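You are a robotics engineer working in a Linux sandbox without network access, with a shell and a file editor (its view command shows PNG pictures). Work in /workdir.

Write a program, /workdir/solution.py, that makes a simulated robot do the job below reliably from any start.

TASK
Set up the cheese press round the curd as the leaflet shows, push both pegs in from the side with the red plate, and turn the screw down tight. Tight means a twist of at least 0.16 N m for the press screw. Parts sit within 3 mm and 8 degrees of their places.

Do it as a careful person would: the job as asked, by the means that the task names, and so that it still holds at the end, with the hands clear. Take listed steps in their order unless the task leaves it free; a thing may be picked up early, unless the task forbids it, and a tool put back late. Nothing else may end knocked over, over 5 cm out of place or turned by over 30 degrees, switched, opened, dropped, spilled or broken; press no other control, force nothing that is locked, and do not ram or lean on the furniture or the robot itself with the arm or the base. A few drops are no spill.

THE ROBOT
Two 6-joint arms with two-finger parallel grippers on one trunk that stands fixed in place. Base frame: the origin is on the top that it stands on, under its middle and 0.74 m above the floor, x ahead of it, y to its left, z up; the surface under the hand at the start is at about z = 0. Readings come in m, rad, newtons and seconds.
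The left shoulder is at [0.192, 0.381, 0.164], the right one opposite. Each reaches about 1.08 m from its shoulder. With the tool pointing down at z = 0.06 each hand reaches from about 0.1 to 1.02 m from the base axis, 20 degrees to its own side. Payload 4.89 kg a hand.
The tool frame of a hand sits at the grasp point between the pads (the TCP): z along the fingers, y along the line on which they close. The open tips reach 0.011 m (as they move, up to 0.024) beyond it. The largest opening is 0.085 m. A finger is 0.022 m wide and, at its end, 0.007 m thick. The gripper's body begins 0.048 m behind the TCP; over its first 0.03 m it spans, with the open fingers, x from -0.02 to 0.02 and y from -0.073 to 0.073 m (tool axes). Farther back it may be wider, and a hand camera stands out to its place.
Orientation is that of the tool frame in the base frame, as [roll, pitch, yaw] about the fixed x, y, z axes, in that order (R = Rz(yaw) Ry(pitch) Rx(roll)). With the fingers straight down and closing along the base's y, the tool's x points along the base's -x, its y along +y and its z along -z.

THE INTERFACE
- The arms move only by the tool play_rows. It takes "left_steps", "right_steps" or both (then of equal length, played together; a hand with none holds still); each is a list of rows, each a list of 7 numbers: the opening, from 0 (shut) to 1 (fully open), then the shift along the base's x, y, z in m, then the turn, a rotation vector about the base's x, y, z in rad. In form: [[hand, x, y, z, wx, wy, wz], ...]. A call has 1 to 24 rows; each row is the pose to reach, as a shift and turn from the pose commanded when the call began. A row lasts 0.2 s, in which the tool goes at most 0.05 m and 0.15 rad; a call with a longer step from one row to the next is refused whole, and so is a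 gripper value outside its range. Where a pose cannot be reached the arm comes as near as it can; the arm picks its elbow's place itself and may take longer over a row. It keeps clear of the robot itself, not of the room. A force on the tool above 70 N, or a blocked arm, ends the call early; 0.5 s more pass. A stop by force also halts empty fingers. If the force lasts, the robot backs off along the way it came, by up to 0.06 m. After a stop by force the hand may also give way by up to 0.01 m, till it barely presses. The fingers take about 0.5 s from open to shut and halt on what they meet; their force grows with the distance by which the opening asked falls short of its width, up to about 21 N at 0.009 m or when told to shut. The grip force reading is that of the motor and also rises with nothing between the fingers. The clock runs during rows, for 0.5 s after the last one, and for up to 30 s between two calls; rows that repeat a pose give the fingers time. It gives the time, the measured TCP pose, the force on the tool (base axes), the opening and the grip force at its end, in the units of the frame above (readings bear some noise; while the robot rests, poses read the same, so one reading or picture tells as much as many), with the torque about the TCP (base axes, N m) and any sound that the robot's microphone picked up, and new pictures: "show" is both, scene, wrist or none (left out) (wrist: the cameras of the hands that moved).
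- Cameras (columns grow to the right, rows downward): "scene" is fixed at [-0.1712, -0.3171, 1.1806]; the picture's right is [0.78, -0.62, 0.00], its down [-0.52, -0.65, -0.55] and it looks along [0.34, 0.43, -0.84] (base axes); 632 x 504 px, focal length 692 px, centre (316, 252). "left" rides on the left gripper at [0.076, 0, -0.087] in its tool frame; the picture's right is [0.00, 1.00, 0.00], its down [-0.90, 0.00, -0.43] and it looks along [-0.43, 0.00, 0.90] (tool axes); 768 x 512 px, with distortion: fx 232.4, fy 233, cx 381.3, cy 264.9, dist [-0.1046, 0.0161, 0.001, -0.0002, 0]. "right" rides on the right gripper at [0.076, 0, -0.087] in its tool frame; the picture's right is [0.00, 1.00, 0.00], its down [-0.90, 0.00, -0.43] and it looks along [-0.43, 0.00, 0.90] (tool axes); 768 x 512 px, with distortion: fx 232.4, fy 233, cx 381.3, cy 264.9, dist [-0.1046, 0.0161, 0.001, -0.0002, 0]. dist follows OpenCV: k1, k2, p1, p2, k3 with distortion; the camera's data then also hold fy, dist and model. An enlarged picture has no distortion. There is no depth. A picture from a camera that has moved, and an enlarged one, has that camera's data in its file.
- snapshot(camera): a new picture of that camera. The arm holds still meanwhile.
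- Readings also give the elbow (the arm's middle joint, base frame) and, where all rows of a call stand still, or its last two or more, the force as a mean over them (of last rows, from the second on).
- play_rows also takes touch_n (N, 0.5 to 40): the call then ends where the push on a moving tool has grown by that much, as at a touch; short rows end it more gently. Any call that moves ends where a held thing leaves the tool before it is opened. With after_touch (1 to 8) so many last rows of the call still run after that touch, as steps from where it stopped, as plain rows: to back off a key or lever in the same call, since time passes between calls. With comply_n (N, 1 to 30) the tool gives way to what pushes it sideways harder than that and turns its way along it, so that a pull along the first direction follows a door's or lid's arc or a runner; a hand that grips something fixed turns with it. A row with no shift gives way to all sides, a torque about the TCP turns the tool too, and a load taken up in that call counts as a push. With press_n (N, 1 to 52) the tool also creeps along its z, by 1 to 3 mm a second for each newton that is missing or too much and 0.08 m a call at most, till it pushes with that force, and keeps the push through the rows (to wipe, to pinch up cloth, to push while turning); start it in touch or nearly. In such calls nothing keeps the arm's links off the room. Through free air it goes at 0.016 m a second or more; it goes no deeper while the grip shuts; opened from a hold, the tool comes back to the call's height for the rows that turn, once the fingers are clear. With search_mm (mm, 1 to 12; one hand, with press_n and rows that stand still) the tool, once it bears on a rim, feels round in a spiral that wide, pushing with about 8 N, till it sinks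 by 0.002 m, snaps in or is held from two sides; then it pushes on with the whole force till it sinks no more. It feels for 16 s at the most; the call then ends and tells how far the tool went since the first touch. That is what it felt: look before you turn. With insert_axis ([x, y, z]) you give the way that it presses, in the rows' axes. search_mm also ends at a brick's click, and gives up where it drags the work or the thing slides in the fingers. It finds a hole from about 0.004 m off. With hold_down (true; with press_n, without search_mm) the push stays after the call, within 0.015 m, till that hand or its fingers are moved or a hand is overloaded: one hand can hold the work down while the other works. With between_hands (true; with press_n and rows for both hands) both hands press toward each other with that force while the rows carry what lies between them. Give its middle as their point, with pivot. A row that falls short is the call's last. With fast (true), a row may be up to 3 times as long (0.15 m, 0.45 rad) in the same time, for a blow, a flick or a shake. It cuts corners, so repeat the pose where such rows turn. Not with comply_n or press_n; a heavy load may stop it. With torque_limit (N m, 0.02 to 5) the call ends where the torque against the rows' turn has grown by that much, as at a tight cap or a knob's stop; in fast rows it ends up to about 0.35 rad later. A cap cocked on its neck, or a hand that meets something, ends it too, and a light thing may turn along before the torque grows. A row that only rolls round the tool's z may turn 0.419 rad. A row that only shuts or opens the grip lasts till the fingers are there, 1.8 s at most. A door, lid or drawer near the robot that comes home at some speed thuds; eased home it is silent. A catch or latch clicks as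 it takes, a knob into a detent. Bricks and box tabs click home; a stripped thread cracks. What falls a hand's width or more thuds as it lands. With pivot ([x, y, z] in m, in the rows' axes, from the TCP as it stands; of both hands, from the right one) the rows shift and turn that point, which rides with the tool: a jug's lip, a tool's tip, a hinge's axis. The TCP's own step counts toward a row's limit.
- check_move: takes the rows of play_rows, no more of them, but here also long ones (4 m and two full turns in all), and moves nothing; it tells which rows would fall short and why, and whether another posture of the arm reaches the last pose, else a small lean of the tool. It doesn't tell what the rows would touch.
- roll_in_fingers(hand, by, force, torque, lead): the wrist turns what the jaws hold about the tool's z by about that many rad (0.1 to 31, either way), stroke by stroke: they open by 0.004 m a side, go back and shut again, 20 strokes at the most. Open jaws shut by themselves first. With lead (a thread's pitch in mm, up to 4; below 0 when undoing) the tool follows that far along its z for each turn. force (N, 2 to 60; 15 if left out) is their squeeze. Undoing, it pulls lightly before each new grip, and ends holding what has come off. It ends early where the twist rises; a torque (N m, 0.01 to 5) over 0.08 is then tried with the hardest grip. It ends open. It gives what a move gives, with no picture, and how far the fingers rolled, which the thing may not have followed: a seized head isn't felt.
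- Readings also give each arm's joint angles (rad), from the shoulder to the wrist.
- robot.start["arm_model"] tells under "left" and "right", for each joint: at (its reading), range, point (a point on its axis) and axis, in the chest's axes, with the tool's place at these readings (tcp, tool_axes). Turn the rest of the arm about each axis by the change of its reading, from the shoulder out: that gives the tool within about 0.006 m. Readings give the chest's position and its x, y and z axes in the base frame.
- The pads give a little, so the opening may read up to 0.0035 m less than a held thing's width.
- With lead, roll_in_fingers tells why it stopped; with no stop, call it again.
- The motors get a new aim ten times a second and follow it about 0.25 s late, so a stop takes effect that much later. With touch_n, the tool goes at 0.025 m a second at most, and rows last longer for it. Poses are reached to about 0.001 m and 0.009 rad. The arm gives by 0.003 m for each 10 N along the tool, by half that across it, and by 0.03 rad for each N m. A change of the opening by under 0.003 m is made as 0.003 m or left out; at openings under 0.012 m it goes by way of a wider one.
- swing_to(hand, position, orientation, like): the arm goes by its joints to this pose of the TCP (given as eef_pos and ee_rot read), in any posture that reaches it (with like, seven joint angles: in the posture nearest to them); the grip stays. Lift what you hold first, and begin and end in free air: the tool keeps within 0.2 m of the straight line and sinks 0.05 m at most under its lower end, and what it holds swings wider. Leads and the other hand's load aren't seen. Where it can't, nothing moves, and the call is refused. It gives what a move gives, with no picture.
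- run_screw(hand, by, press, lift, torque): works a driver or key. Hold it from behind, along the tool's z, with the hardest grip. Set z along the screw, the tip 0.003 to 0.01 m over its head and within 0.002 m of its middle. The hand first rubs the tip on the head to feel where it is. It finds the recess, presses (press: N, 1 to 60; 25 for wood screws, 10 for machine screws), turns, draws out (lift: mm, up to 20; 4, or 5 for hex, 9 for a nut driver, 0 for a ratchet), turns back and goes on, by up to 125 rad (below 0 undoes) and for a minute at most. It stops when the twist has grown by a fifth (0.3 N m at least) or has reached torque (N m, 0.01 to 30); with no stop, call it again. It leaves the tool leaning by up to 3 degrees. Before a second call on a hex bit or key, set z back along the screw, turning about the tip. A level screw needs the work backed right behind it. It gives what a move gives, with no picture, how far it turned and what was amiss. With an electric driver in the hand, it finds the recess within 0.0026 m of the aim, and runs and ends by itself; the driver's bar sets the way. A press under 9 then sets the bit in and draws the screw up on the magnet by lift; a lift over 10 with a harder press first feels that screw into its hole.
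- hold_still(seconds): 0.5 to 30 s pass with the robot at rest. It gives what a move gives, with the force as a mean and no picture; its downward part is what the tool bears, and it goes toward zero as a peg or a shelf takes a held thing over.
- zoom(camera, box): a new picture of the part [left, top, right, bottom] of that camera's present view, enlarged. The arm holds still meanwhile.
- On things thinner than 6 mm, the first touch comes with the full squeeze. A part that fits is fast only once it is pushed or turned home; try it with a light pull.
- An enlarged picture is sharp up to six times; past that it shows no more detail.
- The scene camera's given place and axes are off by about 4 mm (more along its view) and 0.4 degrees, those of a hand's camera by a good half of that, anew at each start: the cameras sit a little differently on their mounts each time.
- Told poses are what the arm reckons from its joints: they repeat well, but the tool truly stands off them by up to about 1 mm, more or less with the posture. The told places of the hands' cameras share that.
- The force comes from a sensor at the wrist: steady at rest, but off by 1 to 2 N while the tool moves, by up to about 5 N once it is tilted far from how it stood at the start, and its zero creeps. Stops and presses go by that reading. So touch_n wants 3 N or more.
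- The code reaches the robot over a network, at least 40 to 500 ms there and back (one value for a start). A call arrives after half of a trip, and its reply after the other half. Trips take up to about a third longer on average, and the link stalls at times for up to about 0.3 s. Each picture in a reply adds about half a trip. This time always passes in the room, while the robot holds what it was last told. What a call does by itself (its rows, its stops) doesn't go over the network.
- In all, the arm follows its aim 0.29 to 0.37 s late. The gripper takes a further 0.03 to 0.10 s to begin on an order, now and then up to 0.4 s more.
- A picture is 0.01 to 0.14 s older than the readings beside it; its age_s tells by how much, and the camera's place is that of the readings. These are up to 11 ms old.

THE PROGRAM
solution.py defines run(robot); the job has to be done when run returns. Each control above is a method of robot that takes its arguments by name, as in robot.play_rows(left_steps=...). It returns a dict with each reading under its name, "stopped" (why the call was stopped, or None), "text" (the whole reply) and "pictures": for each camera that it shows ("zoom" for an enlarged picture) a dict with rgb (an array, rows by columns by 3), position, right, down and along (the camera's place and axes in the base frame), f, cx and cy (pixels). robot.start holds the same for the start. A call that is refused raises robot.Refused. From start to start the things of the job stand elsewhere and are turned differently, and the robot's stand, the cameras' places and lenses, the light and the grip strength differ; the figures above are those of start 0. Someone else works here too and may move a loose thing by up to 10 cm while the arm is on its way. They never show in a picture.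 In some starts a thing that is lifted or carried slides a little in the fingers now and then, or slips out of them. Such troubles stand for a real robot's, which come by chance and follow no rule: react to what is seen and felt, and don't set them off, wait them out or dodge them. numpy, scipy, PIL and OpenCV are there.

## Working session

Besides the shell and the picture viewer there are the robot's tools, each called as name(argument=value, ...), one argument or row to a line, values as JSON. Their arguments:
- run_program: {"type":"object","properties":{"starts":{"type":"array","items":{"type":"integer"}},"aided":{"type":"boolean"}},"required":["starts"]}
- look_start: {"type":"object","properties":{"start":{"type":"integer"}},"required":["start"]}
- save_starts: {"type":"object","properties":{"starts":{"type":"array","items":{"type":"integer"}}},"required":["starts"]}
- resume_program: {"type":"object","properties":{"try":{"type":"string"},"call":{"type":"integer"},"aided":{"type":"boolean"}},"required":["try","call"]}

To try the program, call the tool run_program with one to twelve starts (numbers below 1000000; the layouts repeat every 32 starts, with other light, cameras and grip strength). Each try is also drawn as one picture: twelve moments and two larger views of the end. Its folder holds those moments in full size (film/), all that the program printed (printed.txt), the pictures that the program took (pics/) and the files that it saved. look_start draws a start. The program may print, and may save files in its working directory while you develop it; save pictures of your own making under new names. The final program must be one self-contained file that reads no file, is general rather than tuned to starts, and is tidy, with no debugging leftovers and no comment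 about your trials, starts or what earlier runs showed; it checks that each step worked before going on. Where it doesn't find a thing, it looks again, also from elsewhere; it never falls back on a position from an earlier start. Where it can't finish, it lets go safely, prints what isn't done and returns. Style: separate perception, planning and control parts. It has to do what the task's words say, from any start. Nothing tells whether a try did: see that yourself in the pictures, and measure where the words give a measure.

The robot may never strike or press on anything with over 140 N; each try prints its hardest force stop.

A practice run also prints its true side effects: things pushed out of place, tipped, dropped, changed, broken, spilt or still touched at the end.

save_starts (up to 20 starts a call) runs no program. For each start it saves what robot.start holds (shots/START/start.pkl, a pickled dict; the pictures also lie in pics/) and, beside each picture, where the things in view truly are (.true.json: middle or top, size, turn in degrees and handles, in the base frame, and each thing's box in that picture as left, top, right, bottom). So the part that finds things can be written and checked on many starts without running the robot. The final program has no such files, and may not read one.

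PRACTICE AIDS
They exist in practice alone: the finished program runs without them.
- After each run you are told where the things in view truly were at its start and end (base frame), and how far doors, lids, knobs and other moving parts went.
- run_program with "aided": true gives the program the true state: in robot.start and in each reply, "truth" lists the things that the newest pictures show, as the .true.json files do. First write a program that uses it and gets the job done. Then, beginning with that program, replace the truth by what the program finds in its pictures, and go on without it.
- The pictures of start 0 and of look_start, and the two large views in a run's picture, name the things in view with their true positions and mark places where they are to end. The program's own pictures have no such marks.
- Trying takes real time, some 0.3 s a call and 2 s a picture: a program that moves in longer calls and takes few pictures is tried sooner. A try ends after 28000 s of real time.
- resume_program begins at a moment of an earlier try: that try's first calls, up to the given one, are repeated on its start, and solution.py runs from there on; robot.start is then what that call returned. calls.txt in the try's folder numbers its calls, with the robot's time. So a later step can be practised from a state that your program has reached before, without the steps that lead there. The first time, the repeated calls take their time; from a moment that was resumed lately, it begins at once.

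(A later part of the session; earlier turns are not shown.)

```bash
cd /workdir && cat src/52_routes.py src/22_robot_shapes.py && cat dev/why2.py
```

```text
# ======================================================================================
# Planning: clearance and routes
# ======================================================================================

Load = namedtuple("Load", "thing T")

# With less room than this, a pose or route is a last resort.
SCANT = 0.003


def within_berth(free, berth):
    """The room beside a part of the robot; all the berth counts as scant room, for the arm may well be let in there."""
    over, band = free - LEAST_BERTH + SCANT, berth - LEAST_BERTH + SCANT
    return over - np.clip(over, 0, band) * (1 - SCANT / band)


@lru_cache(None)
def load_spheres(kind):
    points = BODIES[kind].skin(7 * MM)[0]
    points = points[np.linspace(0, len(points) - 1, min(len(points), 140)).astype(int)]
    return np.column_stack([points, np.zeros(len(points)), np.full(len(points), 0.5 * MM)])


class Mover:
    """One arm with a given opening and load, checked against the scene."""

    LINK_SPHERES = (4, 12, 4, 12, 5, 4, 4)
    LINK_MARGINS = np.repeat([0.004, 0.01, 0.012, 0.012, 0.012, 0.012, 0.012], LINK_SPHERES)

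    def __init__(self, scene, kinematics, gap, load=None, ignore=(), others=()):
        self.scene, self.kinematics, self.others = scene, kinematics, list(others)
        self.ignore = set(ignore) | ({load.thing} if load else set())
        self.hand = hand_spheres(round(gap / MM))
        self.robot_spheres = sum(self.LINK_SPHERES) + len(self.hand)
        if load:
            carried = load_spheres(load.thing.kind)
            self.hand = np.vstack([self.hand, np.column_stack([apply(load.T, carried[:, :3]), carried[:, 3:]])])

    def spheres(self, q):
        """Centres (pose, sphere, 3), radii and margins of the spheres that stand for arm, hand and load."""
        centres, radii = [], []
        for (start, end, radius), n in zip(arm_capsules(self.kinematics, q), self.LINK_SPHERES):
            centres.append(start[:, None] + np.linspace(0, 1, n)[:, None] * (end - start)[:, None])
            radii += [radius] * n
        tool = self.kinematics.chain(q)["tool"]
        centres.append(np.einsum("nij,sj->nsi", tool[:, :3, :3], self.hand[:, :3]) + tool[:, None, :3, 3])
        return (np.concatenate(centres, 1), np.append(radii, self.hand[:, 3]),
                np.append(self.LINK_MARGINS, self.hand[:, 4]))

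    def room(self, q, floor=1.0):
        """For rows of joint angles: the room left beyond the margins; that over the table counts `floor` times."""
        q = np.atleast_2d(q)
        room = np.full(len(q), -1.0)
        usable = ~np.isnan(q).any(1)
        if not usable.any():
            return room
        centres, radii, margins = self.spheres(q[usable])
        needed = radii + margins
        free = self.scene.distance(centres, needed + 0.03, self.ignore) - needed
        free = np.minimum(free, floor * (centres[..., 2] - needed))
        links = np.cumsum(self.LINK_SPHERES)
        robot = np.arange(len(radii)) < self.robot_spheres

        def beside(spheres, gaps, berth):
            free[:, spheres] = np.minimum(free[:, spheres], within_berth(
                gaps - needed[spheres], np.where(robot[spheres], berth, LEAST_BERTH)))

        for capsule in self.scene.stand + self.others:
            spheres = slice(0 if capsule in self.others else links[2], None)
            beside(spheres, capsule.depth(centres[:, spheres]), capsule.berth)
        upper_arm, lower_arm = slice(0, links[1]), np.r_[links[2] + 3:links[3]:2, links[3]:links[4]]
        from_wrist, hand = slice(links[4], None), links[6] + np.flatnonzero(self.hand[:, :2].any(1))
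        for outer, inner in ((from_wrist, upper_arm), (hand, lower_arm)):
            apart = np.linalg.norm(centres[:, outer, None] - centres[:, None, inner], axis=-1)
            beside(outer, (apart - radii[inner]).min(2), OWN_BERTH)
        room[usable] = free.min(1)
        return room

    def room_on(self, lines, leeway=0.0):
        """The least room on each line of tool poses; negative also where a joint would have to jump."""
        q = self.kinematics.solve(lines.reshape(-1, 4, 4)).reshape(*lines.shape[:2], 6)
        room = np.where(np.abs(np.diff(q, axis=1, prepend=q[:, :1])).max((1, 2)) < 0.5, 1.0, -1.0)
        for steps in (q[:, :1], q[:, 1:]):
            live = room >= 0
            if live.any() and steps.shape[1]:
                found = self.room(steps[live].reshape(-1, 6), 8).reshape(live.sum(), -1)
                room[live] = np.minimum(room[live], found.min(1) + leeway)
        return room

    def route(self, start, goal, spare=(0.02, 0.009, SCANT, 0.0), thorough=True):
        """Legs (arrays of joint angles) that lead from one posture to another, low and with room to spare."""
        k = self.kinematics
        end_room = self.room([start, goal])

        def clear(legs, wanted):
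            q = np.vstack(legs)
            if np.isnan(q).any():
                return False
            tool = k.chain(q)["tool"][:, :3, 3]
            limit = np.full(len(q), wanted)
            for end, room in zip((0, -1), end_room):
                away = np.linalg.norm(tool - tool[end], axis=1) + 0.1 * np.abs(q - q[end]).max(1)
                limit = np.minimum(limit, min(room, 0.004) - MM + 0.2 * np.maximum(away - 0.03, 0))
            return all((self.room(q[s]) >= limit[s]).all() for s in (slice(3, None, 6), slice(None)))

        def raised(c, high, far=None):
            c = c.copy()
            c[2] = max(c[2], high)
            c[1] = min(c[1] if far is None else far, np.sqrt(max(0.79 ** 2 - c[2] ** 2, 0)))
            return c

        def candidates(a, b):
            heights = min(a[2], b[2]) + np.array([0.04, 0.08, 0.12, 0.16, 0.2, 0.25, 0.3, 0.36])
            for high in heights:
                yield [a, raised(a, high), raised(b, high), b]
            for high, far in itertools.product(heights[1::2], (0.35, 0.5, 0.22)):
                yield [a, raised(a, high), raised(a, high, far), raised(b, high, far), raised(b, high), b]
            rng = np.random.default_rng(0)
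            for _ in range(40 * thorough):
                via = raised(a + rng.uniform(-0.2, 1.2, 6) * (b - a), rng.uniform(0.25, 0.5), rng.uniform(0.2, 0.6))
                yield [a, raised(a, a[2] + rng.uniform(0, 0.25)), via, raised(b, b[2] + rng.uniform(0, 0.25)), b]

        ends = k.to_polar(start), k.to_polar(goal)
        exits = [self.clear_above(end) for end in ends]
        for wanted in spare:
            for corners in itertools.chain([ends], candidates(*exits)):
                corners = [ends[0], *corners, ends[1]]
                legs = [k.sweep(c, d) for c, d in zip(corners, corners[1:]) if np.abs(c - d).max() > 1e-4]
                if not legs or clear(legs, wanted):
                    return legs
        return None

    def clear_above(self, polar):
        """A polar posture itself if the hand can rise from it, or else the nearest one beside it from which it can."""
        steps = [np.zeros(6)] + [size * np.array([pan, far, 0, 0, 0, 0]) for size in (0.04, 0.08, 0.14)
                                 for pan, far in ((0, 1), (0, -1), (2, 0), (-2, 0), (1.5, 1), (-1.5, 1), (1.5, -1), (-1.5, -1))]
        least = min(self.room(self.kinematics.from_polar(polar[None]))[0], 0.004) - MM
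        for step in steps:
            rise = np.array([0, 0, np.clip(0.35 - polar[2], 0, 0.16), 0, 0, 0])
            way = np.vstack([np.linspace(polar, polar + step, 6), np.linspace(polar + step, polar + step + rise, 7)])
            if self.room(self.kinematics.from_polar(way)).min() >= least:
                return polar + step
        return polar
# ======================================================================================
# The robot's own shape
# ======================================================================================

FULL_GAP, PAD_GIVE = 0.0853, 1.3 * MM
CAMERA_MOUNT = frame((0.0756, 0, -0.087), (-0.4307, 0, 0.9025), Y)
TOOL_DOWN = frame((0, 0, 0), -Z, -X)

# The robot may stop an arm that comes nearer than this to its own shoulder and column, a column's foot, or the other arm.
OWN_BERTH, FOOT_BERTH, OTHER_BERTH, LEAST_BERTH = 0.028, 0.042, 0.034, 0.005


def finger_reach(gap):
    """How far the finger tips stand beyond the tool's origin at an opening."""
    return 0.011 - 0.044 + np.sqrt(0.0575 ** 2 - (0.037 - (FULL_GAP - gap) / 2) ** 2)


def bar(a, b, width, thickness):
    """A link of the gripper, between two points (y, z) of the tool frame."""
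    a, b = np.array([0, *a]), np.array([0, *b])
    half = np.array([width, thickness, thickness]) / 2
    return Block(-half, half + np.linalg.norm(b - a) * Z, radius=0.45 * thickness, place=frame(a, b - a, X))


def finger_pads(gap):
    y, tip = gap / 2, finger_reach(gap)
    return [Block((-0.011, y, tip - 0.038), (0.011, y + 0.0073, tip), place=turn(Z, a)) for a in (0, np.pi)]


@lru_cache(None)
def gripper_body(gap_mm):
    """The gripper in the tool frame, for an opening in whole millimetres."""
    gap = gap_mm * MM
    y, tip, shut = gap / 2, finger_reach(gap), 1 - gap / FULL_GAP
    solids = finger_pads(gap)
    elbow = (0.063 - 0.012 * shut ** 1.5, -0.088 + 0.024 * shut)
    for a in (0, np.pi):
        solids.append(Block((-0.008, y + 0.007, tip - 0.045), (0.008, y + 0.0138, tip - 0.0065), place=turn(Z, a)))
    for s in (-1, 1):
        inner, outer = (s * (y + 0.0075), tip - 0.043), (s * (y + 0.026), tip - 0.051)
        solids += [bar(inner, (s * 0.013, -0.078), 0.036, 0.012), bar(inner, outer, 0.026, 0.012),
                   bar(outer, (s * elbow[0], elbow[1]), 0.027, 0.013)]
    solids += [Block((-0.017, -0.022, -0.075), (0.017, 0.022, -0.049)),
               Block((-0.02, -0.05, -0.095), (0.02, 0.05, -0.066), radius=0.012)]
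    return Body(solids)


def spheres_in(block):
    """Spheres (x, y, z, radius) that fill a block."""
    radius = block.half.min()
    ticks = [np.linspace(lo + radius, hi - radius, int(np.ceil((hi - lo - 2 * radius) / (1.9 * radius) - 0.01)) + 1)
             for lo, hi in zip(block.low, block.high)]
    centres = apply(block.place, list(itertools.product(*ticks)))
    return np.column_stack([centres, np.full(len(centres), radius)])


@lru_cache(None)
def hand_spheres(gap_mm):
    """Rows of (x, y, z, radius, margin) that stand for the gripper and its camera."""
    solids = gripper_body(gap_mm).solids
    corners = np.vstack([pad.corners() for pad in solids[:2]])
    groups = [(np.column_stack([corners, np.zeros(len(corners))]), MM),
              (np.vstack([spheres_in(s) for s in solids[:4]]), 1.2 * MM),
              (np.vstack([spheres_in(s) for s in solids[4:]]), 3 * MM),
              (np.array([[0, 0, -0.105, 0.04], [0, 0, -0.135, 0.043], [-0.042, 0, -0.105, 0.022],
                         [0.05, 0, -0.11, 0.02], [0.082, -0.01, -0.099, 0.024], [0.082, 0.01, -0.099, 0.024]]), 8 * MM)]
    return np.vstack([np.column_stack([rows, np.full(len(rows), margin)]) for rows, margin in groups])


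def arm_capsules(kinematics, q):
    """The arm's links as (start, end, radius), from the shoulder to the wrist, for rows of joint angles."""
    c = kinematics.chain(q)
    side, link, elbow, wrist, knuckle = (c[k] for k in ("side", "link", "elbow", "wrist", "knuckle"))
    base, tool_z = kinematics.base + 0 * side, c["tool"][:, :3, 2]
    offset = kinematics.shoulder_offset * side
    return [(base + 0.05 * side, base + 0.158 * side, 0.062), (base + offset, elbow + offset, 0.052),
            (elbow + 0.02 * side, elbow + 0.155 * side, 0.06), (elbow, wrist, 0.042),
            (wrist - 0.015 * side, wrist + 0.11 * side, 0.042), (knuckle - 0.11 * link, knuckle, 0.042),
            (knuckle - 0.02 * tool_z, knuckle + 0.085 * tool_z, 0.042)]


def stand_capsules(bases):
    """What of the robot never moves: the arms' columns and the camera pole between them."""
    found = [((0, 0, 0), (0, 0, 0.03), 0.05), ((-0.08, 0, 0.075), (0.025, 0, 0.075), 0.035),
             ((-0.01, 0, 0.08), (-0.2, 0, 0.9), 0.025)]
    for base in bases:
        foot = base * [1, 1, 0]
        found += [(foot, foot + 0.016 * Z, 0.078), (foot + 0.054 * Z, foot + 0.056 * Z, 0.062, FOOT_BERTH),
                  (foot + 0.062 * Z, base + 0.015 * Z, 0.062, OWN_BERTH)]
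    return [Capsule(*c) for c in found]


class Capsule:
    """A round-ended rod in the base frame; it screens and collides like a body, and arms give it a berth."""

    def __init__(self, start, end, thickness, berth=LEAST_BERTH):
        self.start, self.span = np.ravel(start).astype(float), np.ravel(end) - np.ravel(start)
        self.thickness, self.berth = thickness, berth
        self.middle = self.start + self.span / 2
        self.radius = np.linalg.norm(self.span) / 2 + thickness

    def depth(self, points, within=None):
        p = points - self.start
        p = p - np.clip(p @ self.span / (self.span @ self.span), 0, 1)[..., None] * self.span
        return np.sqrt(np.einsum("...i,...i", p, p)) - self.thickness
# why no grasp in a checkpoint: python dev/why2.py RUN CK KIND
exec(open('/workdir/dev/replay.py').read())
exec(open('/workdir/dev/why.py').read().split("if __name__")[0].split('\n',1)[1])
def why(rig,th):
    res=[]
    with rig.arms_parked(Arm.PARKING):
      for arm in rig.arms:
        for g in grasps_for(th.kind):
            tools=grasp_frame(th)@symmetries(th.kind)@g.T; tools=tools[(tools[:,2,2]<-0.35)&(np.abs(tools[:,2,1])<0.4)]
            for tl in tools:
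                m=arm.mover(g.gap,None,[th]); w=min([blame(m,tl@shift(0,0,-b)) for b in (0,0.03,0.075)]+[blame(arm.mover(g.width,None,[th]),tl)]+[blame(arm.mover(g.width,Load(th,inverse(g.T))),shift(h*Z)@tl) for h in (0.03,0.06)])
                res.append((float(round(w[0]*1000,1)),w[1],arm.name,float(round(g.cost,2)),round(g.width*1000),round(g.gap*1000),round(np.degrees(np.arccos(-tl[2,2])))))
    print(*sorted(res,reverse=True)[:8],sep='\n')
if __name__=='__main__':
    R=Run(sys.argv[1]); rig=R.ck(int(sys.argv[2])); S=rig.scene; th=[p for p in S.loose() if p.kind==sys.argv[3]][0]
    print([a.camera.calibrated for a in rig.arms]); why(rig,th); cv2.imwrite('/workdir/viz/a.png',draw_top(S,th.middle,0.2,520))
```

```bash
cd /workdir && cat src/60_arm.py && sed -n 1,175p src/80_skills.py
```

```text
# ======================================================================================
# Control: the arms
# ======================================================================================


class Trouble(Exception):
    """A step did not go as planned; `where` is the spot that wants a new look."""

    def __init__(self, what, where=None):
        super().__init__(what)
        self.where = where


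class OutOfReach(Trouble):
    """The robot would not take an arm where it was asked to go."""


class Slipped(Trouble):
    """A part has left the hand."""


class Unfinished(Exception):
    """The job can't be brought to its end."""


class Arm:
    """One arm with its gripper and camera. `aim` is the pose that its last command leads to."""

    # Angles of the first joint that take the arm out of the other one's way, the best first.
    PARKING = (-1.0, -1.3, -0.7, -0.4, -0.1, 0.2, 0.6)
    PARKING_FAR_OUT = (-2.15, -1.9, -1.6, -1.3, 0.3, 0.6)

    def __init__(self, rig, name):
        self.rig, self.name = rig, name
        self.kinematics = Kinematics(rig.state["arm_model"][name], rig.state["chest position"])
        self.camera = Camera(rig.state["pictures"][name])
        self.aim, self.opening = self.tool, FULL_GAP
        self.load, self.first_hold, self.first_gap = None, None, None
        self.planned_parking, self.missed = None, []

    def reading(self, what):
        return np.array(self.rig.state[f"{self.name}_{what}"], float)

    @property
    def tool(self):
        return pose(Rotation.from_euler("xyz", self.reading("ee_rot")).as_matrix(), self.reading("eef_pos"))

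    @property
    def joints(self):
        limits = self.kinematics.limits
        return np.clip(self.reading("joint angles")[Kinematics.JOINTS], limits[:, 0] + 1e-3, limits[:, 1] - 1e-3)

    @property
    def gap(self):
        return float(self.reading("finger_gap"))

    @property
    def load_astray(self):
        """Whether the fingers have shut further on their load, which must then have slid a long way in them."""
        return self.first_gap - self.gap > (8 if self.load.thing.kind == "screw" else 3) * MM

    @property
    def other(self):
        return next(arm for arm in self.rig.arms if arm is not self)

    def capsules(self, q=None):
        """The links and the hand's bulk as capsules."""
        q = self.joints if q is None else q
        T = self.kinematics.forward(q)
        hand = [((0, 0, -0.15), (0, 0, -0.1), 0.043), ((0, -0.045, -0.07), (0, 0.045, -0.07), 0.03),
                ((0, -0.04, -0.01), (0, 0.04, -0.01), 0.03), ((-0.04, 0, -0.1), (0.085, 0, -0.1), 0.028)]
        rods = arm_capsules(self.kinematics, q) + [(apply(T, a), apply(T, b), r) for a, b, r in hand]
        return [Capsule(*rod, OTHER_BERTH) for rod in rods]

    def mover(self, gap, load, ignore=()):
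        """This arm in the scene, with the other one where it stands or is about to be parked."""
        return Mover(self.rig.scene, self.kinematics, gap, load, ignore, self.other.capsules(self.other.planned_parking))

    def play(self, poses, **options):
        """One call through these poses; gives why it stopped, or None."""
        rows = [[min(max(self.opening / FULL_GAP, 0.0), 1.0), *(T[:3, 3] - self.aim[:3, 3]), *rotvec_between(self.aim, T)]
                for T in poses]
        settles = len(poses) > 1 and poses[-1] is poses[-2] and distance(self.aim, poses[-1]) > 1.5 * MM
        stopped = self.rig.call("play_rows", **{f"{self.name}_steps": np.array(rows).tolist()}, **options)["stopped"]
        if not stopped and not close_to(self.tool, poses[-1], 0.012, 0.1):
            stopped = "fell short"
        self.aim = self.tool if stopped else blend(poses[-1], self.tool, 0.6 * settles)
        return stopped

    def follow(self, legs, speed=1.0, **options):
        """Goes along legs of closely spaced poses, pausing at their ends; tells whether a touch ended it."""
        rows, last = [], self.aim
        for leg in legs:
            poses = [T for A, B in zip([last] + list(leg), leg) for T in line(A, B, 0.005 * speed, 0.02 * speed)]
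            for T, after in zip(poses, poses[1:]):
                if (distance(last, after) > 0.044 * speed
                        or np.linalg.norm(rotvec_between(last, after)) > 0.135 * min(2 * speed, 1)):
                    rows.append(T)
                    last = T
            last = poses[-1]
            rows += [last, last]
        while rows:
            count = next(n for n in range(min(len(rows), 24), 0, -1)
                         if all(np.linalg.norm(rotvec_between(self.aim, T)) < 2.8 for T in rows[:n]))
            way, rows = [self.aim] + rows[:count], rows[count:]
            stopped = self.play(way[1:], **options)
            unsteady = stopped and "left the tool" in stopped
            if unsteady:
                self.grip(self.opening)
            if self.load and self.is_empty():
                raise self.lost()
            if stopped and "as much as was asked" in stopped:
                return True
            if unsteady:
                raise Trouble(f"the {self.name} hand's grip was unsteady")
            if stopped:
                where = self.tool[:3, 3]
                self.retrace(way)
                if stopped == "fell short":
                    raise OutOfReach(f"the {self.name} arm could not go all the way")
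                raise Trouble(f"the {self.name} arm was stopped: {stopped}", where)
        return False

    def retrace(self, way):
        """Goes a few centimetres back along a way on which the arm was stopped."""
        way = way[:1] + [T for A, B in zip(way, way[1:]) for T in line(A, B, 0.01, 0.05)]
        reached = int(np.argmin([distance(T, self.aim) + 0.1 * np.linalg.norm(rotvec_between(T, self.aim)) for T in way]))
        back = way[max(reached - 5, 0):reached + 1][::-1]
        self.play((line(self.aim, back[0], 0.02, 0.1) + back[1:])[:24])

    def go(self, T, speed=1.0, **options):
        return self.follow([[T]], speed, **options)

    def sight_load(self, views):
        """The load as it shows in views taken where the hand is now, or None."""
        holds = [self.first_hold] + [self.load.T] * (not close_to(self.load.T, self.first_hold, 3 * MM, 0.05))
        sighting = fit_held(self.load.thing.kind, [self.tool @ T for T in holds], self.tool, self.gap, views,
                            self.rig.scene.scenery())
        return sighting if max(sighting.score, sighting.support - 0.3) > 0.4 else None

    def is_empty(self):
        """Whether the fingers have shut on nothing or, left ajar for a soft load, neither feel it nor are seen with it."""
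        return self.gap < 2 * MM or self.reading("grasp_force") < 0.45 and not self.sight_load([self.look_at_load()])

    def lost(self):
        """Notes that the load has left the hand."""
        thing, where = self.load.thing, apply(self.tool @ self.load.T, self.load.thing.body.middle)
        thing.held, self.load = False, None
        return Slipped(f"the {thing.kind} slipped out of the {self.name} hand", where)

    def grip(self, opening):
        """Sets the opening and waits for the fingers; a soft thing that gives way may end a call early."""
        self.opening = opening
        for _ in range(6):
            if not self.play([self.aim] * 3):
                break

    def route_to(self, T):
        q, mover = self.kinematics.solve(T), self.mover(self.gap, self.load)
        return mover.route(self.joints, q) if mover.room(q)[0] > -2 * MM else None

    def travel(self, T, speed=1.0):
        """Goes to a pose by a free route; tells whether it got there."""
        legs = self.route_to(T)
        if legs is not None:
            legs = [list(self.kinematics.chain(leg)["tool"][1:]) for leg in legs] or [[T]]
            legs[-1][-1] = T
            with suppress(OutOfReach):
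                if self.load and not self.load_astray and len(legs) > 1:
                    self.follow(legs[:-1], speed)
                    legs = legs[-1:]
                    if self.load_astray:
                        raise Trouble(f"the {self.load.thing.kind} has shifted in the hand")
                self.follow(legs, speed)
                return True
        return False

    def move_to(self, T, speed=1.0):
        if not self.travel(T, speed):
            raise OutOfReach(f"the {self.name} arm found no free route")

    @contextmanager
    def heading_for(self, T):
        """If within this the arm does not get where it should, the pose is noted as one to avoid."""
        try:
            yield
        except OutOfReach:
            self.missed.append(T)
            raise

    def withdraw(self):
        """Backs the hand out of a tight spot, the way that gains most room without touching anything."""
        ways = [Z, -self.aim[:3, 2]] + ([(self.aim @ self.load.T)[:3, 2]] if self.load and self.load.thing.kind == "peg" else [])
        lines = slide(np.array([self.aim] * len(ways)), np.array(ways), np.linspace(0, STANDOFF, 11))
        rooms = self.mover(self.gap, self.load).room(self.kinematics.solve(lines.reshape(-1, 4, 4))).reshape(len(ways), -1)
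        merit = np.where(np.cumprod(rooms > min(rooms[0, 0], 0) - 2.5 * MM, 1), np.minimum(rooms, 0.02), -1.0)
        merit += 0.05 * np.minimum(rooms.min(1, keepdims=True), 0)
        way, step = np.unravel_index(np.argmax(merit), merit.shape)
        if step:
            with suppress(OutOfReach):
                self.go(lines[way, step], 0.12, touch_n=10)

    def raised_at(self, pans):
        """A raised posture at the first of these pans that the arm can swing to, or None: a post may bar its shoulder."""
        mover = Mover(self.rig.scene, self.kinematics, self.gap, self.load)
        for pan, (far, high) in itertools.product(pans, ((0.33, 0.42), (0.2, 0.45))):
            q = self.kinematics.from_polar(np.array([[pan, far, high, 0, 0, 0]]))[0]
            if mover.room(q)[0] > SCANT and mover.route(self.joints, q, (SCANT,), thorough=False) is not None:
                return q
        return None

    def can_face(self, spot):
        x, y, _ = (spot - self.kinematics.base) * self.kinematics.mirror
        return self.raised_at([np.arctan2(y, x) - 0.2]) is not None

    def parking(self, pans=PARKING):
        """The best posture out of the way that this arm can get to."""
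        q = self.raised_at(pans)
        return self.joints if q is None else q

    def park(self, q=None):
        """Makes way for the other arm; tells whether it could."""
        q = self.parking() if q is None else q
        return np.abs(q - self.joints).max() < 0.03 or self.travel(self.kinematics.forward(q))

    def view(self, picture):
        screens = [(capsule, np.eye(4)) for capsule in self.rig.scene.stand]
        for arm in self.rig.arms:
            capsules = arm.capsules()
            screens += [(capsule, np.eye(4)) for capsule in (capsules[:4] if arm is self else capsules[:8] + capsules[10:])]
            screens.append((gripper_body(round(arm.gap / MM)), arm.tool))
        return View(picture, self.camera, self.tool @ CAMERA_MOUNT, {arm.name: arm.tool for arm in self.rig.arms}, screens)

    def look(self, points=None, margin=0.008):
        """A view from the hand's camera: enlarged round the points, or else of all that lies clear of the fingers."""
        if points is not None:
            points = np.vstack([points + s * margin * axis for axis in np.eye(3) for s in (-1, 1)])
            points = apply(inverse(self.tool @ CAMERA_MOUNT), points)
        picture = self.rig.robot.zoom(camera=self.name, box=self.camera.box_round(points))["pictures"]["zoom"]
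        if points is None:
            self.camera.learn_table(picture["rgb"])
        return self.view(picture)

    def look_at_load(self):
        return self.look(apply(self.tool @ self.load.T, skin_of(self.load.thing.kind)[0][::7]), 0.012)


class Rig:
    """The robot: its latest readings, both arms and the scene before it."""

    def __init__(self, robot):
        self.robot, self.state = robot, dict(robot.start)
        self.arms = [Arm(self, name) for name in ("left", "right")]
        self.scene = Scene([arm.kinematics.base for arm in self.arms])

    @property
    def ready_arms(self):
        """The arms whose cameras are calibrated, if there are any."""
        return [arm for arm in self.arms if arm.camera.calibrated] or self.arms

    def call(self, control, **arguments):
        try:
            reply = getattr(self.robot, control)(**arguments)
        except self.robot.Refused as refusal:
            raise Trouble(f"a move was refused: {refusal}") from refusal
        self.state.update(reply)
        return reply

    @contextmanager
    def arms_parked(self, pans):
        """Within this, each arm is planned as if the other one had made way."""
        for arm, q in [(arm, arm.parking(pans)) for arm in self.arms]:
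            arm.planned_parking = q
        try:
            yield
        finally:
            for arm in self.arms:
                arm.planned_parking = None
# ======================================================================================
# Control: handling the parts
# ======================================================================================

CURD_GAP, KNOB_GAP = 0.051, 0.066

# Twists of the press screw in N m: where it begins to bear, and what it is tightened to.
SNUG, TIGHT = 0.08, 0.26


def carrying_speed(arm):
    return 0.4 if arm.load.thing.kind == "curd" else 0.7


def observe(arm, thing):
    """Looks at a loose thing from where the hand is, and for it if it isn't where it was."""
    scene, views = arm.rig.scene, [arm.look(thing.corners, 0.012)]
    if scene.refit(thing, views, least=SURE) < SURE and not scene.relocate(thing, views + [arm.look()]):
        where, thing.T = thing.middle, None
        raise Trouble(f"the {thing.kind} is not where it was seen", where)


def close_in(arm, thing, tool):
    """Brings the open fingers round a thing, looking at it on the way; tells whether it lay as planned."""
    hold = inverse(grasp_frame(thing)) @ tool
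    arm.move_to(tool @ shift(0, 0, -STANDOFF))
    observe(arm, thing)
    if not close_to(grasp_frame(thing) @ hold, tool, 4 * MM, 0.07):
        return False
    arm.go(grasp_frame(thing) @ hold @ shift(0, 0, -0.035), 0.4)
    observe(arm, thing)
    if not close_to(grasp_frame(thing) @ hold, tool, 5 * MM, 0.09):
        arm.withdraw()
        return False
    tool = grasp_frame(thing) @ hold
    arm.go(tool @ shift(0, 0, -0.028), 0.3)
    touched = arm.go(tool, 0.08, touch_n=5)
    if distance(arm.tool, tool) > 2.5 * MM:
        raise (Trouble(f"the fingers met something beside the {thing.kind}", thing.middle) if touched
               else OutOfReach(f"the {arm.name} arm stopped short of the {thing.kind}"))
    return True


def approach(arm, thing, grasp, tool):
    """Closes in on a thing, from another side if it turns out to lie otherwise."""
    arm.grip(grasp.gap)
    for _ in range(3):
        with arm.heading_for(tool):
            if close_in(arm, thing, tool):
                return
        cost, tool = best_pick(arm, thing, grasp)
        if not np.isfinite(cost):
            break
    raise Trouble(f"the {thing.kind} has to be taken another way")


def take(arm, thing, grasp, tool):
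    """Picks a thing up and measures how it sits in the hand."""
    approach(arm, thing, grasp, tool)
    held, where = inverse(arm.tool) @ thing.T, thing.middle
    arm.grip(CURD_GAP if thing.kind == "curd" else 0.0)
    if thing.kind != "curd" and not -(8 if thing.kind == "screw" else 4) * MM < arm.gap - grasp.width < 3 * MM:
        arm.grip(grasp.gap)
        raise Trouble(f"the fingers did not shut on the {thing.kind} as they should", where)
    if thing.kind == "post" and abs(arm.gap - grasp.width) > 1.1 * MM:
        held = held @ tipped(90, Z)
    arm.load, arm.first_hold, arm.first_gap = Load(thing, held), held, arm.gap
    thing.T, thing.held = None, True
    start = arm.aim
    if arm.go(shift(0.014 * Z) @ start, 0.1, touch_n=12):
        arm.go(start, 0.1, touch_n=12)
        let_go(arm)
        raise Trouble(f"the {thing.kind} is caught on something", where)
    arm.go(shift(LIFT * Z) @ start, 0.4)
    measure_load(arm, [arm.look_at_load()])


def measure_load(arm, views):
    """Updates how the load sits in the hand, from views taken where the hand is now."""
    thing, sighting = arm.load.thing, arm.sight_load(views)
    if arm.load_astray or not sighting:
        raise arm.lost() if arm.is_empty() else Trouble(f"the {thing.kind} has shifted in the hand")
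    arm.load = Load(thing, inverse(arm.tool) @ sighting.T)


def sight_place(arm, place):
    """Measures the load and the press afresh; gives the place as it then turns out."""
    scene, thing = arm.rig.scene, arm.load.thing
    skin = skin_of(thing.kind)[0][::7]
    points = apply(arm.tool @ arm.load.T, skin)
    leading = points[points @ place.way > (points @ place.way).max() - 0.03]
    views = [arm.look(np.vstack([leading, leading + (place.T[:3, 3] - (arm.tool @ arm.load.T)[:3, 3]) / 2]), 0.012),
             arm.look(np.vstack([points, scene.base.corners]))]
    if thing.kind == "screw":
        views.append(arm.look_at_load())
    measure_load(arm, views)
    carried = arm.tool @ arm.load.T
    if place.side is not None:
        load = [(thing.body, carried)]
        if not scene.press_stands(views, load) and not scene.relocate_press(views + [arm.look()], load):
            raise Trouble("the base is not where it was seen", scene.base.middle)
        for support in supports_of(scene, thing.kind, place.side):
            scene.refit(support, views, 0.0015, 0.5, load)
        place = place_of(scene, thing.kind, place.side)
    return turned_like(place, thing.kind, carried)


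def tool_for(arm, place, back):
    """The tool's pose that holds the load `back` short of its place."""
    return shift(-back * place.way) @ place.T @ inverse(arm.load.T)


def hover(arm, place):
    """Carries the load to just before its place; gives that place as last seen."""
    for _ in range(4):
        cost, place = best_place(arm, arm.load, arm.gap, place)
        if not np.isfinite(cost):
            break
        with arm.heading_for(tool_for(arm, place, 0)):
            arm.move_to(tool_for(arm, place, place.entry + HOVER), carrying_speed(arm))
        place = sight_place(arm, place)
        if close_to(tool_for(arm, place, place.entry + HOVER), arm.aim, 8 * MM, 0.08):
            return place
    raise Trouble(f"the {arm.load.thing.kind} can't be brought to its place as it is held")


def push_in(arm, place, aside):
    """Moves the load into its place, harder if it sticks; gives how far short of home it ends."""
    kind = arm.load.thing.kind
    arm.go(shift(aside) @ tool_for(arm, place, place.entry - 2 * MM), 0.2)
    if kind == "curd":
        arm.go(tool_for(arm, place, 0.7 * MM), 0.08)
    further = MM if kind == "peg" else 7 * MM
    for force in FITS[kind].pushes if place.side is not None else FITS[kind].pushes[:1]:
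        arm.go(shift(aside) @ tool_for(arm, place, -further), 0.05, touch_n=force)
        if misfit(kind, arm.tool @ arm.load.T, place)[0] < 1.5 * MM:
            break
    return misfit(kind, arm.tool @ arm.load.T, place)[0]


def insert(arm, place, attempt):
    """From just before its place, moves the load home; where it won't go, backs out again. Tells whether it may be let go.

    A part that binds well inside its seat would drag that along if pulled out, but settles once the fingers open."""
    kind, clear = arm.load.thing.kind, arm.aim
    inside = 0.01 if place.side is None else FITS[kind].inside * MM
    arm.go(tool_for(arm, place, place.entry), 0.3)
    place = sight_place(arm, place)
    if close_to(tool_for(arm, place, place.entry), arm.aim, 4 * MM, 0.05):
        aside = place.T[:3, :3] @ apply(turn(Z, 2.1 * attempt), 0.7 * MM * X) * (attempt > 1)
        if push_in(arm, place, aside) < inside:
            return True
    arm.go(shift(((clear - arm.aim)[:3, 3] @ place.way) * place.way) @ arm.aim, 0.1)
    return False


def centre_mould(arm):
    """Slides the hoop, which is in its seat and still held, onto the base's axis; drainer and curd go along."""
    scene, before = arm.rig.scene, (arm.tool @ arm.load.T)[:3, 3]
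    aside = (scene.base.T[:3, 3] - before) * [1, 1, 0]
    if np.linalg.norm(aside) > 0.7 * MM:
        arm.go(shift(aside + 0.8 * MM * Z) @ arm.aim, 0.03, touch_n=4)
        for part in scene.of_kind("drainer", "curd"):
            part.T = shift(((arm.tool @ arm.load.T)[:3, 3] - before) * [1, 1, 0]) @ part.T


def let_go(arm):
    """Opens the fingers and draws the hand back."""
    thing, held = arm.load
    thing.T, thing.held, arm.load = arm.tool @ held, False, None
    arm.grip(released_gap(thing.kind, CURD_WIDTH if thing.kind == "curd" else arm.gap))
    arm.go(arm.aim @ shift(0, 0, -0.025), 0.15)
    arm.go(arm.aim @ shift(0, 0, 0.025 - STANDOFF), 0.4)
```

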